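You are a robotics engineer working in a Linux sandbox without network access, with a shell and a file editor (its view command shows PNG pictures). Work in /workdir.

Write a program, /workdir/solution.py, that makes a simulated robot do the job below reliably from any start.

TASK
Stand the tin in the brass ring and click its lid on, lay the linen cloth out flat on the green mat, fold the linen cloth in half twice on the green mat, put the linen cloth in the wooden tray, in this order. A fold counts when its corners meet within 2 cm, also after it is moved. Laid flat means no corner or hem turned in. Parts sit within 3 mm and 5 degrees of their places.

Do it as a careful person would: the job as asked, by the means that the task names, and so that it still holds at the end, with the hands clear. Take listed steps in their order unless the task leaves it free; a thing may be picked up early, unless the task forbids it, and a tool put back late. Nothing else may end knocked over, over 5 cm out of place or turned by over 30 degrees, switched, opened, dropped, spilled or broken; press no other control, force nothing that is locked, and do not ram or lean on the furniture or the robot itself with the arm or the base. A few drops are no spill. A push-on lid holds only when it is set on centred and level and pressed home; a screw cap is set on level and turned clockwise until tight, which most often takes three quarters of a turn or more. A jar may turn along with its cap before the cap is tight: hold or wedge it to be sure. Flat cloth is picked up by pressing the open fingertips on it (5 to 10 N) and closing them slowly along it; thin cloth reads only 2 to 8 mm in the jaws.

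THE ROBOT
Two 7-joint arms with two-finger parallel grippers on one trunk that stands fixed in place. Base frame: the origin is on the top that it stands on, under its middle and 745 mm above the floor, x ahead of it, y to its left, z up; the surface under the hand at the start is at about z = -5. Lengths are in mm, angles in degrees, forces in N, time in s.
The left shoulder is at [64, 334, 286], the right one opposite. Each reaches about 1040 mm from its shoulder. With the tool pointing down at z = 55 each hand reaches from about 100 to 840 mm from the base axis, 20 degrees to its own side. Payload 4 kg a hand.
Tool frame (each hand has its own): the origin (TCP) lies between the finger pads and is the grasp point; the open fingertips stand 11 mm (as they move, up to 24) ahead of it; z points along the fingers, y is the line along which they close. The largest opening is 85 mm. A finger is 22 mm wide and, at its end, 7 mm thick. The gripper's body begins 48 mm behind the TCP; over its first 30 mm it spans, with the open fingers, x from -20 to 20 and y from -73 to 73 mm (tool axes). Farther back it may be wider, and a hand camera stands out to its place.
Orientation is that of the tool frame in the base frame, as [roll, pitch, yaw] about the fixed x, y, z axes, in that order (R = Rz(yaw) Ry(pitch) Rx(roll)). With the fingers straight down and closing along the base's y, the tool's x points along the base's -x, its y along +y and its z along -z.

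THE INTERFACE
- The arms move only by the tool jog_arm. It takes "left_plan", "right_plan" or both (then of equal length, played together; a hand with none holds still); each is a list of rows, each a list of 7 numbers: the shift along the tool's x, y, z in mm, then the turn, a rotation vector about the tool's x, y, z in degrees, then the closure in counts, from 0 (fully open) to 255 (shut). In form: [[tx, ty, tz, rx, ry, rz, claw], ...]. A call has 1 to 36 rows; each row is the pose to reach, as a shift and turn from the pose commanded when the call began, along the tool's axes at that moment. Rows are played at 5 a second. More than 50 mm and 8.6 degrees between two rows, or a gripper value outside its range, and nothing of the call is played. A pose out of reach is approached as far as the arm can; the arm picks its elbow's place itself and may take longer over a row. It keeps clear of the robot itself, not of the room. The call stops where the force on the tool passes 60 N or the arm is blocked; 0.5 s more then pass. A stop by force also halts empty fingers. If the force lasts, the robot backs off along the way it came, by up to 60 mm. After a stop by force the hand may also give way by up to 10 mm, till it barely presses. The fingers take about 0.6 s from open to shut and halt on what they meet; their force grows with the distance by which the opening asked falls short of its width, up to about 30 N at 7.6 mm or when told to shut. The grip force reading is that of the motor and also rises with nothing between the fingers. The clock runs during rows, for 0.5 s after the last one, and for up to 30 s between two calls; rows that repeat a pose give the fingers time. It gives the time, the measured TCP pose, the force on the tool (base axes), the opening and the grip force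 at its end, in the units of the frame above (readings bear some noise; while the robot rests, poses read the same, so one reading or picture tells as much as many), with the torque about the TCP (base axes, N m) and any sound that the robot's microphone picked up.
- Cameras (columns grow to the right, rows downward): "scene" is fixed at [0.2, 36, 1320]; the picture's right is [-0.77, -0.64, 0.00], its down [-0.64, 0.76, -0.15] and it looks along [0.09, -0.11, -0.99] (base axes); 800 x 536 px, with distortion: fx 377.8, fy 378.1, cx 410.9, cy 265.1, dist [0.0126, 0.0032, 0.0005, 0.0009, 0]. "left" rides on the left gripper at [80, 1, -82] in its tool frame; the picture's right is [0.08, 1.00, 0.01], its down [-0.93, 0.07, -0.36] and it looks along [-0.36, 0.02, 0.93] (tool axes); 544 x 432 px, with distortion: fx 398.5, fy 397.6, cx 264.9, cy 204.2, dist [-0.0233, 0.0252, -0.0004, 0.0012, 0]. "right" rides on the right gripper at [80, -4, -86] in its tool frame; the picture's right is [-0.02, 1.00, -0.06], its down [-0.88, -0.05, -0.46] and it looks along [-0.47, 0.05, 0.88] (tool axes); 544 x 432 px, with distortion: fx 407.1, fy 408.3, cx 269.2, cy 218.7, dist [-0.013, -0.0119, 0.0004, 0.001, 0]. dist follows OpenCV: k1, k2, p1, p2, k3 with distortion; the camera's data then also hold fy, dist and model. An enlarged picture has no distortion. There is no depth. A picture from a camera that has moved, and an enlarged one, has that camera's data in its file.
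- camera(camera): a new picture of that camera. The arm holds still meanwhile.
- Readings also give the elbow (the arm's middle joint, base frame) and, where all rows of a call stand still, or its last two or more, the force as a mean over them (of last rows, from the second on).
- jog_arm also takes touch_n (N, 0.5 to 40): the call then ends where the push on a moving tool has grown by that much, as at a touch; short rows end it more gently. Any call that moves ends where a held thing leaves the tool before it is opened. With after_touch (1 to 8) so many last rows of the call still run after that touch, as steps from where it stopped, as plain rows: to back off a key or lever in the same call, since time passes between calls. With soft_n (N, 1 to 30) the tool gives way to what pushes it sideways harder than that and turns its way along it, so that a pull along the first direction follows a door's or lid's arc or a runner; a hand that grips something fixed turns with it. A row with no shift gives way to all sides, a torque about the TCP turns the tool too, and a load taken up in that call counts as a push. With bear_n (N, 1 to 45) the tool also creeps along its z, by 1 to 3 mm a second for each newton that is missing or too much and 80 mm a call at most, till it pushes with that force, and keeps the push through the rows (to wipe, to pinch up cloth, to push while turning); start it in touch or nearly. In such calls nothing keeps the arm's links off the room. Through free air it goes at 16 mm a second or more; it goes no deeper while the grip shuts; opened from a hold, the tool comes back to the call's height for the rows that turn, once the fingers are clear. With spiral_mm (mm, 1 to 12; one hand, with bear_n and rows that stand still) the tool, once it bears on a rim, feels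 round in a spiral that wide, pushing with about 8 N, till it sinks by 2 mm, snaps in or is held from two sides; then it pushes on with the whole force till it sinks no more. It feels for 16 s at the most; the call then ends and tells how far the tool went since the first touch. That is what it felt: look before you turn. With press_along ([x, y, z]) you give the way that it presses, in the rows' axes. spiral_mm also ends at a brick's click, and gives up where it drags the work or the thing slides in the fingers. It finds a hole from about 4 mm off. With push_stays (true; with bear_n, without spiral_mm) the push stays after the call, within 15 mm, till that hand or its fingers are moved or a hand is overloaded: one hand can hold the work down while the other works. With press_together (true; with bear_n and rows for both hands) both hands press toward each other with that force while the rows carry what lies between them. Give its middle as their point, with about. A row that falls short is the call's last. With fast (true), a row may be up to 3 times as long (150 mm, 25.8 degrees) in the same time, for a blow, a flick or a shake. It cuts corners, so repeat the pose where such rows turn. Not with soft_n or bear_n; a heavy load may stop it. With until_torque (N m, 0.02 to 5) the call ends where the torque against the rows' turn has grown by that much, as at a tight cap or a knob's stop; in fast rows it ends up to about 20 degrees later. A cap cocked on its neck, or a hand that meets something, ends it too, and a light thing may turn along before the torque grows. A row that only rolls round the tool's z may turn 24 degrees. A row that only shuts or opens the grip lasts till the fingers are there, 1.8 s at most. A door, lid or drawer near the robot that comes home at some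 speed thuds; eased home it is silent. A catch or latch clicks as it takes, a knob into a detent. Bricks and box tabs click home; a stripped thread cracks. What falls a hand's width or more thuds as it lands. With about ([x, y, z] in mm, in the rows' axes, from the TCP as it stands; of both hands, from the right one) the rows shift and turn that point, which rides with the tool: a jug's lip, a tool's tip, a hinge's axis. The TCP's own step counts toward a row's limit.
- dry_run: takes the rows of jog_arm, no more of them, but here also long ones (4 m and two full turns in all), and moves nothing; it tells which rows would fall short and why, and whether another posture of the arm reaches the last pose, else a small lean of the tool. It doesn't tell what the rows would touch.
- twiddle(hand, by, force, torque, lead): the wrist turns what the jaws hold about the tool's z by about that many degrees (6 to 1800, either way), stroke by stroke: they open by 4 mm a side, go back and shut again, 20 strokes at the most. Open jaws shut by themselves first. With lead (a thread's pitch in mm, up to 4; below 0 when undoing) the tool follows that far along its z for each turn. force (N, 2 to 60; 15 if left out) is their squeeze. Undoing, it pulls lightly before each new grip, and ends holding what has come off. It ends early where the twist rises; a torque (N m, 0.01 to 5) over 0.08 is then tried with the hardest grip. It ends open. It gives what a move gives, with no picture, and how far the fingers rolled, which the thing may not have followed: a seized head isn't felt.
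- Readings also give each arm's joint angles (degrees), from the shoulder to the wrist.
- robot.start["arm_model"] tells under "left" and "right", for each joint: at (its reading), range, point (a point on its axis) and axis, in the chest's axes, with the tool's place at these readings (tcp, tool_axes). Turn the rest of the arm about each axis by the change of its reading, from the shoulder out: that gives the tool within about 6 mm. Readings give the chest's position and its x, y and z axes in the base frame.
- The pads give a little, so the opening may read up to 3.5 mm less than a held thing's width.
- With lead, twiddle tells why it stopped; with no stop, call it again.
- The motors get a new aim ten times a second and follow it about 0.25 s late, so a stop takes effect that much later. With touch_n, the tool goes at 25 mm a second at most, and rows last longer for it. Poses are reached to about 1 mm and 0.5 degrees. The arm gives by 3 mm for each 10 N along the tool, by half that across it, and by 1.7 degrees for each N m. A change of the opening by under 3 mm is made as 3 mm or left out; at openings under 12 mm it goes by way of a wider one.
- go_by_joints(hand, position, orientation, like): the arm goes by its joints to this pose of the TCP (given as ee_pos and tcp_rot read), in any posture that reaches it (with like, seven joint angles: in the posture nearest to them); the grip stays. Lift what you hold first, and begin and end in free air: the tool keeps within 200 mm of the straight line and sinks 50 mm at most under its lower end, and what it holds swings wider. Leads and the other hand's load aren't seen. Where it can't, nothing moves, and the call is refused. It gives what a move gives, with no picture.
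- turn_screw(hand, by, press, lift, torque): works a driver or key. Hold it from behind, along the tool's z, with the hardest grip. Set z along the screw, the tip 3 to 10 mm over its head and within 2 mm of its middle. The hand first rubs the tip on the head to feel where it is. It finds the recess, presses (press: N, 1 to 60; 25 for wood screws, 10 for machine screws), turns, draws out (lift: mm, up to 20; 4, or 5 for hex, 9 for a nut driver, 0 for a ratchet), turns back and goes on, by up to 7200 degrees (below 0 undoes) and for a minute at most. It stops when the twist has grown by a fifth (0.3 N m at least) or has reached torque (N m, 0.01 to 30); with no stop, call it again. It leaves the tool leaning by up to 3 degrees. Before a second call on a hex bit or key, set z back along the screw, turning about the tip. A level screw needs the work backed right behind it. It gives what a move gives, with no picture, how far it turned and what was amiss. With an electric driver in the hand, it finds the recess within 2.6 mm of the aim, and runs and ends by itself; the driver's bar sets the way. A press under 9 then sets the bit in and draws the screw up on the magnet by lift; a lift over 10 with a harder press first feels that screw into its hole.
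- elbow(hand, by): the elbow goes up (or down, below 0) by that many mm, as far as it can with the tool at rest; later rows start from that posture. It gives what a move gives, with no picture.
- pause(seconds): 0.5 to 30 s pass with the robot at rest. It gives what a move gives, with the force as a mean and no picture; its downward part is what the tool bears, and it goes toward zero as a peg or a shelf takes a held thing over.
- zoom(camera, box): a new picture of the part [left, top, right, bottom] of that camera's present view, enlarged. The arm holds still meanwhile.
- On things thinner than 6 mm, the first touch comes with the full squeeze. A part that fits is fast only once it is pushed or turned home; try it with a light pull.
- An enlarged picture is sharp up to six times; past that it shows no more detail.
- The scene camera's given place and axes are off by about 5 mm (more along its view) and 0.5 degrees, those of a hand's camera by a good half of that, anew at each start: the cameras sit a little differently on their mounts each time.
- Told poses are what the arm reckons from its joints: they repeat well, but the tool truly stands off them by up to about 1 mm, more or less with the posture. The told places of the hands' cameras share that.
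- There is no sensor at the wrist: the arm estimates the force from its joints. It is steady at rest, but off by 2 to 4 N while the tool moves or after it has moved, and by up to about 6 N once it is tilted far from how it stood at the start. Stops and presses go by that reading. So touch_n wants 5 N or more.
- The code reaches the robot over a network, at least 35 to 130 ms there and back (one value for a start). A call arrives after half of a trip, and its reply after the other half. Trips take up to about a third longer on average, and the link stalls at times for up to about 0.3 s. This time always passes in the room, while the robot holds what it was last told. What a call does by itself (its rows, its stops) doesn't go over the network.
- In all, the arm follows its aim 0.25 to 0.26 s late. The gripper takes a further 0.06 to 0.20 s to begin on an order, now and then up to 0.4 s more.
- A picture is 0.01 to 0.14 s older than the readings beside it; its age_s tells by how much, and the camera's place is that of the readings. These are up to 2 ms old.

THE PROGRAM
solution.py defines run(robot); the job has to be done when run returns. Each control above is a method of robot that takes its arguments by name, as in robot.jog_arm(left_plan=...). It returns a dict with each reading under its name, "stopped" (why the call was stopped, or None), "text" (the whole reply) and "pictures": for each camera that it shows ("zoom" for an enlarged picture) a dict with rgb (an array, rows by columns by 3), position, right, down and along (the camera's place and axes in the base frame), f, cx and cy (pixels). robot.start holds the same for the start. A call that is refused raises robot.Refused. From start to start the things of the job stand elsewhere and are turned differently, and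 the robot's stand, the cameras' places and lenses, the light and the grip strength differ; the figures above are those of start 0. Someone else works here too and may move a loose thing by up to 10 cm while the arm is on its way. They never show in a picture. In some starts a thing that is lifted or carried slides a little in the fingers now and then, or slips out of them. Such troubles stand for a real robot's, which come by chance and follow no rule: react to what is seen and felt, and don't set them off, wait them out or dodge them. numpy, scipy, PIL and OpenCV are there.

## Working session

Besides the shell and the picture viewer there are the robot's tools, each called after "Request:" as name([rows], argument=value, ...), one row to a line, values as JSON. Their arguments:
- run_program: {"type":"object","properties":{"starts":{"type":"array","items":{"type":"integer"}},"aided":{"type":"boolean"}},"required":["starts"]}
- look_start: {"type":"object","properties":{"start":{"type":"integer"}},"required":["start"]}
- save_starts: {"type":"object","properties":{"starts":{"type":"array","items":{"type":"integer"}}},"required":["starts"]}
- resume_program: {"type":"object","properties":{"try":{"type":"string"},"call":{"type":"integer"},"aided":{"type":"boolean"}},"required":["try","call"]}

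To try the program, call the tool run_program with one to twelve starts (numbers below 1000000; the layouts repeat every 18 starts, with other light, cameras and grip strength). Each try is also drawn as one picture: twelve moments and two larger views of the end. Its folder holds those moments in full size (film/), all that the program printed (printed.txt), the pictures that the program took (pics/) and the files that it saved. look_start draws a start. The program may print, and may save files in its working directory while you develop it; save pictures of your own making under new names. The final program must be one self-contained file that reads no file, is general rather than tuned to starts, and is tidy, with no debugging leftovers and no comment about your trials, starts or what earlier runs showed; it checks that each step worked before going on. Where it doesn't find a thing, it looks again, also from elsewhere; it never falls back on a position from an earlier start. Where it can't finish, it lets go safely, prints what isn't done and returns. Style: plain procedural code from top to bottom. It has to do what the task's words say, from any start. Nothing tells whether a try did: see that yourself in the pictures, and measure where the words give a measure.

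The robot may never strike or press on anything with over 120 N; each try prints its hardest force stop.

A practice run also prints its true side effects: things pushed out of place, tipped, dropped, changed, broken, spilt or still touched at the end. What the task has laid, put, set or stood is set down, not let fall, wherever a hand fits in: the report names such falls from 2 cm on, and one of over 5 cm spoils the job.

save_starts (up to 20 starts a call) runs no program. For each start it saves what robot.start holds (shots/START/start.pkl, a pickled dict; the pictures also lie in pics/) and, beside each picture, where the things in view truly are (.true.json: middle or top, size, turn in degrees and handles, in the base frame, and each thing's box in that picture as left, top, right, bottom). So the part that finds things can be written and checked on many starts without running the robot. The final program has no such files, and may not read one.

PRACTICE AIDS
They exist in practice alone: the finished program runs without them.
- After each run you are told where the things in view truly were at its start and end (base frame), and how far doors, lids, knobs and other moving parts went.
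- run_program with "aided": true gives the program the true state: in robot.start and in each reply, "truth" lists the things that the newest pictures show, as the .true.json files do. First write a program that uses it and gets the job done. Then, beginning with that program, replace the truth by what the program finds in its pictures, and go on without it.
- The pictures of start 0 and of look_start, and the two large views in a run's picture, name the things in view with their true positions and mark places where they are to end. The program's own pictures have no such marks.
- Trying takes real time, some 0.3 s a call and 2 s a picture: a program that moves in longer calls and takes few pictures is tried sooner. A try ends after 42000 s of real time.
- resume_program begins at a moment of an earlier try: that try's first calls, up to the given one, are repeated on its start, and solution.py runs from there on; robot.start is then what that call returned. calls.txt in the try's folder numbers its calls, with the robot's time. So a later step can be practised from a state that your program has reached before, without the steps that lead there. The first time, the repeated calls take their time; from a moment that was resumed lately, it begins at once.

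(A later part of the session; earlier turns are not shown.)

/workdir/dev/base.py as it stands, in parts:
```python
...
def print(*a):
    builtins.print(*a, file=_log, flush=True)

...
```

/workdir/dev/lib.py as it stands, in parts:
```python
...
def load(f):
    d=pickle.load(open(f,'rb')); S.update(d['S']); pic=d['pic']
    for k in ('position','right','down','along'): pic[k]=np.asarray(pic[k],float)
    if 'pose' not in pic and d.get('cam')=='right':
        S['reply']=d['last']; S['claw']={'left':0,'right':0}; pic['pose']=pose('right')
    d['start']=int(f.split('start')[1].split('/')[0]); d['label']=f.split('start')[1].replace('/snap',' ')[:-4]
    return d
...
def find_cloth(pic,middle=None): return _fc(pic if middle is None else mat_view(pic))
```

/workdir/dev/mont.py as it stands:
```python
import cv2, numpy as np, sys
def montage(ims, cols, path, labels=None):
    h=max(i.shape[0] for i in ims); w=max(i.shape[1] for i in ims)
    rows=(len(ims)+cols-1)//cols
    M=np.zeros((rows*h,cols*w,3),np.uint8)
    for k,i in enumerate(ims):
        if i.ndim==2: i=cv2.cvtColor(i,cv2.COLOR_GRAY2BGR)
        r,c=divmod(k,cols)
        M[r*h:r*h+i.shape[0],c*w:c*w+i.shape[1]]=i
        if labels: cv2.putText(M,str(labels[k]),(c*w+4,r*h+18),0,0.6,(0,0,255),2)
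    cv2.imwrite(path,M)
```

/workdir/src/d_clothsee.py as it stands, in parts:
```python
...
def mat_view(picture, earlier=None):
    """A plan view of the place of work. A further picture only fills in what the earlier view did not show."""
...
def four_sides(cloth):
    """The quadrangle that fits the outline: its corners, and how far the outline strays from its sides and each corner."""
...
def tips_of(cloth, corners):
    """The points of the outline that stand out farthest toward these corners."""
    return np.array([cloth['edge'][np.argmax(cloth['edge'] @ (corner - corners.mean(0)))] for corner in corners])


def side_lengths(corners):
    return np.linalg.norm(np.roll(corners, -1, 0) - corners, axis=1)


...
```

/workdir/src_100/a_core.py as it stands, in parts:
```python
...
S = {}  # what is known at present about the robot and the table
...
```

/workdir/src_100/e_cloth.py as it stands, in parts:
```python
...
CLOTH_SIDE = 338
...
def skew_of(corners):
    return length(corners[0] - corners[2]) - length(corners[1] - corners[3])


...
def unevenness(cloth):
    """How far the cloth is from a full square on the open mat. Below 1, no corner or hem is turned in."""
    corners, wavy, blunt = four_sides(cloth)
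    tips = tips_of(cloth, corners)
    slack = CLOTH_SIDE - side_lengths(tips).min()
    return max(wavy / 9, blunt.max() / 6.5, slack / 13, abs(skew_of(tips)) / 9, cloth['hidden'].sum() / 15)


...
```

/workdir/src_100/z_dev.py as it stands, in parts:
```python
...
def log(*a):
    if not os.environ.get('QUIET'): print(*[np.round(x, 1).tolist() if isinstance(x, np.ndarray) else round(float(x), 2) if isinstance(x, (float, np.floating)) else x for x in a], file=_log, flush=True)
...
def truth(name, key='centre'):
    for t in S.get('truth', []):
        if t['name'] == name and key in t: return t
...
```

View /workdir/out/m1.png

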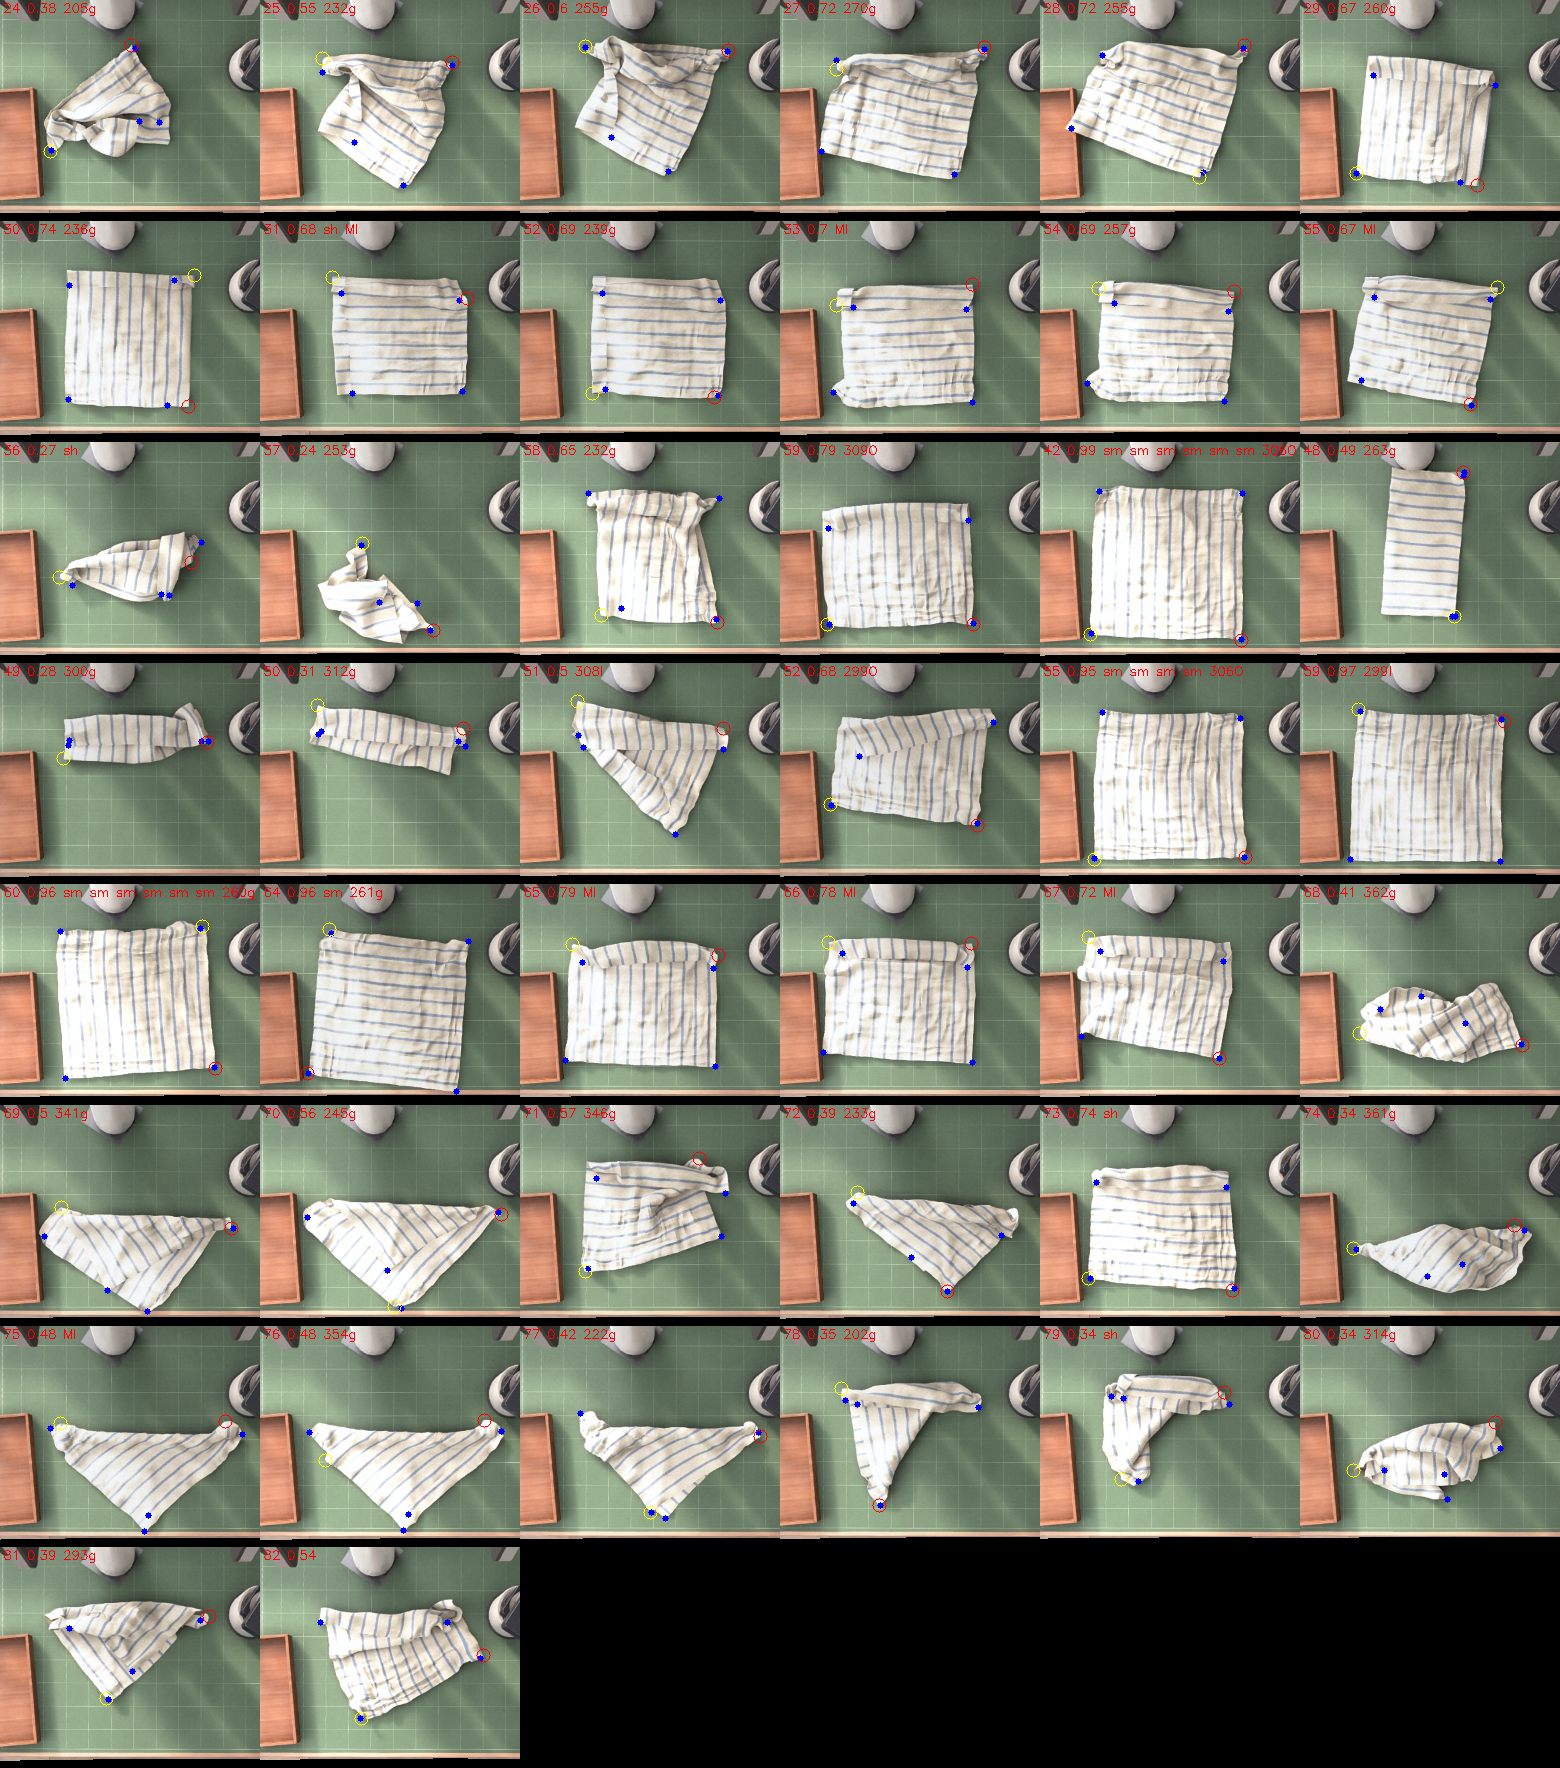

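```bash
cd /workdir/dev; cat > t57.py <<'EOF'
# near-flat states at which a decision (fold / respread) fell
import os; os.environ['QUIET']='1'
from lib import *
rows=[]
for r in sum([sorted(glob.glob(f'/workdir/runs/{p}_*')) for p in sys.argv[1].split(',')],[]):
    n=0; ns=[]; op=0; fresh=True; todo=[]
    for l in open(r+'/log.txt'):
        if l.startswith('  snap') and ' cloth ' in l:
            if fresh: ns=[]
            ns.append(int(l.split()[1])); fresh=False
        elif l.startswith('CLOTH') and not fresh: op=float(l.split()[1]); fresh=True
        elif l.startswith(('pair','shake','AT air')) and op>.89 and ns: todo.append((ns,op,l[:2])); ns=[]
    for ns,op,act in todo:
        cloth=None
        for n in ns: d=load(f'{r}/snap{n:02d}.pkl'); cloth=find_cloth(mat_view(d['pic'],cloth))
        c,w,b=four_sides(cloth); t=tips_of(cloth,c); P=np.array(truth('linen cloth')['own_corners']); P=np.array([P[np.argmin(np.linalg.norm(P[:,:2]-k,axis=1))] for k in c])
        print(d['label'].ljust(8),act,op,'un %.2f'%unevenness(cloth),'area',cloth['mask'].sum()//1000,'w %.0f b %.0f slack %.0f skew %.0f hid %d'%(w,b.max(),CLOTH_SIDE-side_lengths(t).min(),skew_of(t),cloth['hidden'].sum()),'| true',side_lengths(P[:,:2]).round().astype(int),'skew %.0f'%skew_of(P[:,:2]),'z',(P[:,2]-S['z0']).round().astype(int))
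EOF
python3 t57.py 100
```

```text
222 39   AT 0.97 un 0.61 area 116 w 6 b 4 slack 1 skew 2 hid 0 | true [329 330 333 332] skew 8 z [4 2 8 0]
222 57   pa 0.99 un 5.93 area 117 w 4 b 6 slack 9 skew 1 hid 89 | true [329 328 335 334] skew -1 z [ 0 11  2  7]
222 63   pa 1.0 un 1.25 area 117 w 4 b 8 slack 5 skew 2 hid 0 | true [327 330 334 334] skew -4 z [ 0 13  0  6]
222 69   AT 0.98 un 0.75 area 116 w 4 b 5 slack 3 skew 4 hid 0 | true [333 330 327 330] skew 7 z [7 0 9 0]
223 32   AT 0.99 un 0.82 area 114 w 7 b 5 slack 6 skew -4 hid 0 | true [331 331 329 337] skew 4 z [0 0 6 0]
224 35   pa 0.9 un 1.70 area 106 w 10 b 6 slack 22 skew -5 hid 25 | true [299 308 319 331] skew 8 z [7 1 4 1]
224 45   pa 0.91 un 14.87 area 105 w 8 b 8 slack 24 skew -1 hid 223 | true [303 305 314 318] skew 14 z [7 1 1 4]
224 52   pa 0.93 un 4.93 area 108 w 7 b 10 slack 27 skew 14 hid 74 | true [326 313 300 321] skew -2 z [ 3 11  1  1]
224 60   AT 0.95 un 0.94 area 111 w 6 b 6 slack 12 skew -5 hid 0 | true [322 326 328 332] skew -7 z [1 2 4 1]
224 78   pa 0.93 un 10.07 area 105 w 19 b 6 slack 30 skew -5 hid 151 | true [304 321 324 327] skew -5 z [2 1 1 1]
224 87   pa 0.94 un 4.80 area 109 w 6 b 7 slack 11 skew -4 hid 72 | true [323 321 324 329] skew -6 z [4 3 1 3]
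224 94   pa 0.97 un 4.40 area 111 w 6 b 4 slack 7 skew -5 hid 66 | true [327 323 328 333] skew -5 z [5 1 1 3]
224 102  AT 0.97 un 0.95 area 113 w 5 b 3 slack 12 skew -3 hid 0 | true [332 324 323 334] skew -3 z [4 2 1 2]
225 39   pa 0.96 un 1.71 area 111 w 5 b 3 slack 22 skew 0 hid 0 | true [330 324 315 336] skew -0 z [ 6  1 13  1]
225 44   AT 0.97 un 0.92 area 111 w 8 b 4 slack 11 skew 2 hid 0 | true [328 321 325 335] skew 1 z [6 1 8 2]
225 69   pa 0.94 un 2.20 area 111 w 5 b 5 slack 29 skew -5 hid 0 | true [320 324 290 335] skew -19 z [9 1 1 1]
225 74   pa 0.93 un 2.45 area 109 w 9 b 6 slack 32 skew 0 hid 0 | true [327 322 291 335] skew -13 z [9 1 1 1]
225 77   AT 0.98 un 0.63 area 114 w 6 b 3 slack 5 skew -4 hid 0 | true [335 325 324 327] skew -7 z [1 6 1 1]
225 90   pa 0.97 un 2.07 area 113 w 8 b 13 slack 12 skew 14 hid 0 | true [318 318 327 327] skew 7 z [ 1 31  4 14]
225 95   pa 0.98 un 1.18 area 115 w 4 b 8 slack 9 skew 2 hid 0 | true [321 325 330 331] skew 1 z [ 1 26  7 12]
225 99   AT 1.0 un 0.96 area 116 w 5 b 6 slack 5 skew 3 hid 0 | true [329 332 332 333] skew 1 z [ 1  7  2 11]
226 42   pa 0.99 un 1.33 area 113 w 7 b 9 slack 15 skew 5 hid 0 | true [326 319 317 334] skew -4 z [ 1  6 13  5]
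226 45   AT 0.99 un 1.06 area 113 w 5 b 7 slack 14 skew 3 hid 0 | true [328 323 321 335] skew -5 z [1 7 9 5]
226 55   pa 0.95 un 2.10 area 108 w 7 b 7 slack 27 skew 6 hid 0 | true [311 309 326 334] skew 1 z [ 1 20  1  5]
226 59   pa 0.97 un 1.89 area 111 w 8 b 7 slack 25 skew 3 hid 0 | true [316 315 331 336] skew -2 z [ 1 20  1  6]
226 60   pa 0.96 un 1.68 area 110 w 10 b 9 slack 22 skew 4 hid 0 | true [313 314 327 334] skew 6 z [ 1 19  1  5]
226 64   pa 0.96 un 6.80 area 110 w 12 b 11 slack 22 skew -12 hid 102 | true [335 306 316 332] skew -10 z [ 5  4 21  1]
227 38   pa 0.93 un 2.19 area 106 w 16 b 2 slack 29 skew 1 hid 0 | true [299 310 336 338] skew 8 z [0 0 2 0]
227 47   pa 0.92 un 2.07 area 105 w 12 b 1 slack 27 skew 5 hid 5 | true [297 328 331 333] skew 11 z [0 0 4 0]
227 54   pa 0.95 un 2.37 area 107 w 8 b 2 slack 31 skew 4 hid 0 | true [295 334 333 333] skew 13 z [0 0 5 0]
227 60   pa 0.98 un 2.12 area 114 w 8 b 10 slack 13 skew 19 hid 0 | true [318 317 337 331] skew 27 z [0 0 0 3]
227 64   pa 1.0 un 2.15 area 115 w 7 b 11 slack 11 skew 19 hid 0 | true [321 318 338 333] skew 27 z [0 0 0 4]
227 73   pa 0.98 un 1.88 area 113 w 13 b 10 slack 24 skew 8 hid 0 | true [314 310 334 336] skew 16 z [0 0 0 3]
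227 79   pa 0.99 un 1.98 area 115 w 12 b 13 slack 16 skew -12 hid 0 | true [335 316 315 327] skew -18 z [4 0 0 0]
227 83   AT 1.0 un 0.62 area 115 w 6 b 3 slack 3 skew 0 hid 0 | true [334 336 334 333] skew -3 z [0 3 0 0]
228 37   pa 0.94 un 5.93 area 108 w 12 b 7 slack 21 skew 5 hid 89 | true [317 315 329 332] skew -0 z [14 11  0  1]
228 43   AT 0.98 un 0.67 area 112 w 6 b 3 slack 9 skew 2 hid 0 | true [328 331 330 335] skew -3 z [11 12  0  1]
229 41   AT 0.97 un 0.99 area 112 w 8 b 6 slack 10 skew -5 hid 0 | true [324 330 333 331] skew 0 z [13  4  1  2]
230 49   AT 1.0 un 0.52 area 115 w 4 b 3 slack 6 skew -0 hid 0 | true [332 329 332 333] skew -3 z [3 1 1 8]
231 58   AT 0.95 un 0.96 area 110 w 7 b 6 slack 9 skew -1 hid 0 | true [319 322 326 324] skew 4 z [1 1 8 2]
231 108  pa 0.97 un 1.42 area 111 w 7 b 9 slack 10 skew 1 hid 0 | true [326 313 319 330] skew -9 z [1 2 1 1]
231 116  AT 0.95 un 0.62 area 110 w 5 b 2 slack 8 skew -5 hid 0 | true [326 327 327 328] skew -11 z [1 1 9 1]
231 135  AT 0.95 un 0.61 area 111 w 5 b 2 slack 8 skew -3 hid 0 | true [328 331 332 325] skew 3 z [1 1 2 1]
231 145  pa 0.93 un 6.89 area 106 w 20 b 26 slack 46 skew -62 hid 0 | true [323 288 267 330] skew -97 z [1 1 3 1]
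231 159  AT 0.98 un 0.54 area 113 w 5 b 3 slack 5 skew 3 hid 0 | true [332 334 332 331] skew 0 z [1 1 1 1]
231 166  AT 0.98 un 0.71 area 112 w 6 b 5 slack 7 skew 6 hid 0 | true [330 328 330 329] skew 1 z [1 1 1 1]
232 39   AT 0.93 un 0.98 area 109 w 7 b 1 slack 10 skew -9 hid 0 | true [327 320 324 331] skew 0 z [ 4 13  7  2]
232 50   AT 0.96 un 0.52 area 111 w 5 b 2 slack 7 skew 4 hid 0 | true [328 329 328 328] skew 4 z [1 3 7 6]
233 30   AT 0.99 un 0.61 area 114 w 4 b 4 slack 5 skew 2 hid 0 | true [330 333 333 333] skew 6 z [1 3 1 7]
233 36   AT 1.0 un 0.42 area 115 w 3 b 3 slack 4 skew -2 hid 0 | true [332 337 334 331] skew 3 z [1 2 1 2]
```

```bash
cd /workdir/dev; python3 t56.py '100*224' 0 200 6 260 p; grep -A6 -E "snap (45|52|87|94) " ../runs/100_start224/log.txt | cut -c1-140
```

```text
28
  snap 45 cloth call 379 t 901.6
CLOTH 0.91 top 12 [[-197, -346, 1], [-192, -33, 4], [127, -40, 7], [109, -343, 1]]
   true [303.0, 305.0, 314.0, 318.0] skew 14 z [7.0, 1.0, 1.0, 4.0]
   seen [319.0, 314.0, 326.0, 318.0] skew -15 -1 wavy 7.5 blunt 8.0 hidden 223 [[130, -39], [123, -363], [-199, -346], [-187, -16]]
pair 3.36 2.2 [128, -38] [130, -341] 0.47 0.0 90.4 60.0 0.0
down l t 915.8 rt 1288 call 386 [353.3, -45.4, 19.3, 92.7, -0.0, -0.0, 129.0] F [0.3, 0.2, 1.9] w 42.0 0.2 J [51, 45, -1, 100, 1, 35, 34]
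down r t 915.8 rt 1288 call 386 [140.1, -192.9, 20.7, 212.4, -17.8, -11.3, 129.0] F [-2.0, 0.5, -0.5] w 42.3 0.1 J [45, 37, -4, 141, -9, 23,
--
  snap 52 cloth call 470 t 1138.0
CLOTH 0.93 top 11 [[-149, -32, 1], [170, -6, 3], [181, -332, 11], [-132, -331, 1]]
   true [326.0, 313.0, 300.0, 321.0] skew -2 z [3.0, 11.0, 1.0, 1.0]
   seen [324.0, 330.0, 311.0, 332.0] skew 29 14 wavy 7.3 blunt 10.4 hidden 74 [[178, -2], [185, -330], [-150, -352], [-149, -27]]
pair 3.45 2.65 [-154, -31] [-129, -352] 0.36 0.0 94.52 0.0 0.0
down l t 1156.3 rt 1569 call 477 [499.3, -220.5, 19.3, 28.4, 0.2, -0.2, 129.0] F [3.1, 0.1, 0.8] w 42.0 0.2 J [51, 72, -2, 34, 2, 74, 100]
down r t 1156.3 rt 1569 call 477 [257.5, -368.0, 19.7, 208.3, -13.2, -6.9, 129.0] F [-2.0, -0.6, 0.4] w 42.3 0.1 J [2, 35, 4, 140, 15, 19, 1
--
  snap 87 cloth call 948 t 2264.7
CLOTH 0.94 top 12 [[-193, -37, 3], [136, -22, 4], [151, -345, 3], [-170, -361, 1]]
   true [323.0, 321.0, 324.0, 329.0] skew -6 z [4.0, 3.0, 1.0, 3.0]
   seen [327.0, 329.0, 331.0, 327.0] skew -8 -4 wavy 5.7 blunt 6.9 hidden 72 [[134, -17], [156, -343], [-174, -362], [-193, -27]]
pair 4.62 4.04 [156, -347] [-171, -365] 0.89 0.51 3.31 0.0 0.0
down l t 2281.7 rt 3118 call 955 [125.8, -148.5, 19.0, 119.2, -0.0, -0.0, 129.0] F [0.8, 0.7, 2.3] w 42.3 0.9 J [82, 45, -1, 99, 1, 36, -22]
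down r t 2281.7 rt 3118 call 955 [278.8, -414.2, 19.5, 119.8, -2.8, 4.9, 129.0] F [-0.3, -0.8, 0.7] w 42.3 0.1 J [-27, 33, -2, 142, -10, 11,
--
  snap 94 cloth call 1055 t 2521.5
CLOTH 0.97 top 13 [[-192, -32, 3], [141, -23, 5], [148, -350, 1], [-174, -359, 1]]
   true [327.0, 323.0, 328.0, 333.0] skew -5 z [5.0, 1.0, 1.0, 3.0]
   seen [331.0, 331.0, 332.0, 332.0] skew -3 -5 wavy 6.0 blunt 4.0 hidden 66 [[142, -19], [151, -351], [-185, -356], [-191, -24]]
pair 4.76 4.2 [154, -351] [-175, -362] 0.95 0.75 1.82 0.0 0.0
down l t 2537.8 rt 3437 call 1062 [123.0, -155.5, 19.2, 121.0, 0.2, -0.3, 129.0] F [0.6, -1.1, 2.6] w 42.3 0.4 J [82, 46, -1, 98, 1, 36, -24
down r t 2537.8 rt 3437 call 1062 [284.9, -417.5, 19.6, 120.6, -3.1, 5.3, 129.0] F [-1.8, -0.1, 0.5] w 42.3 0.3 J [-27, 33, -2, 140, -11, 13
```

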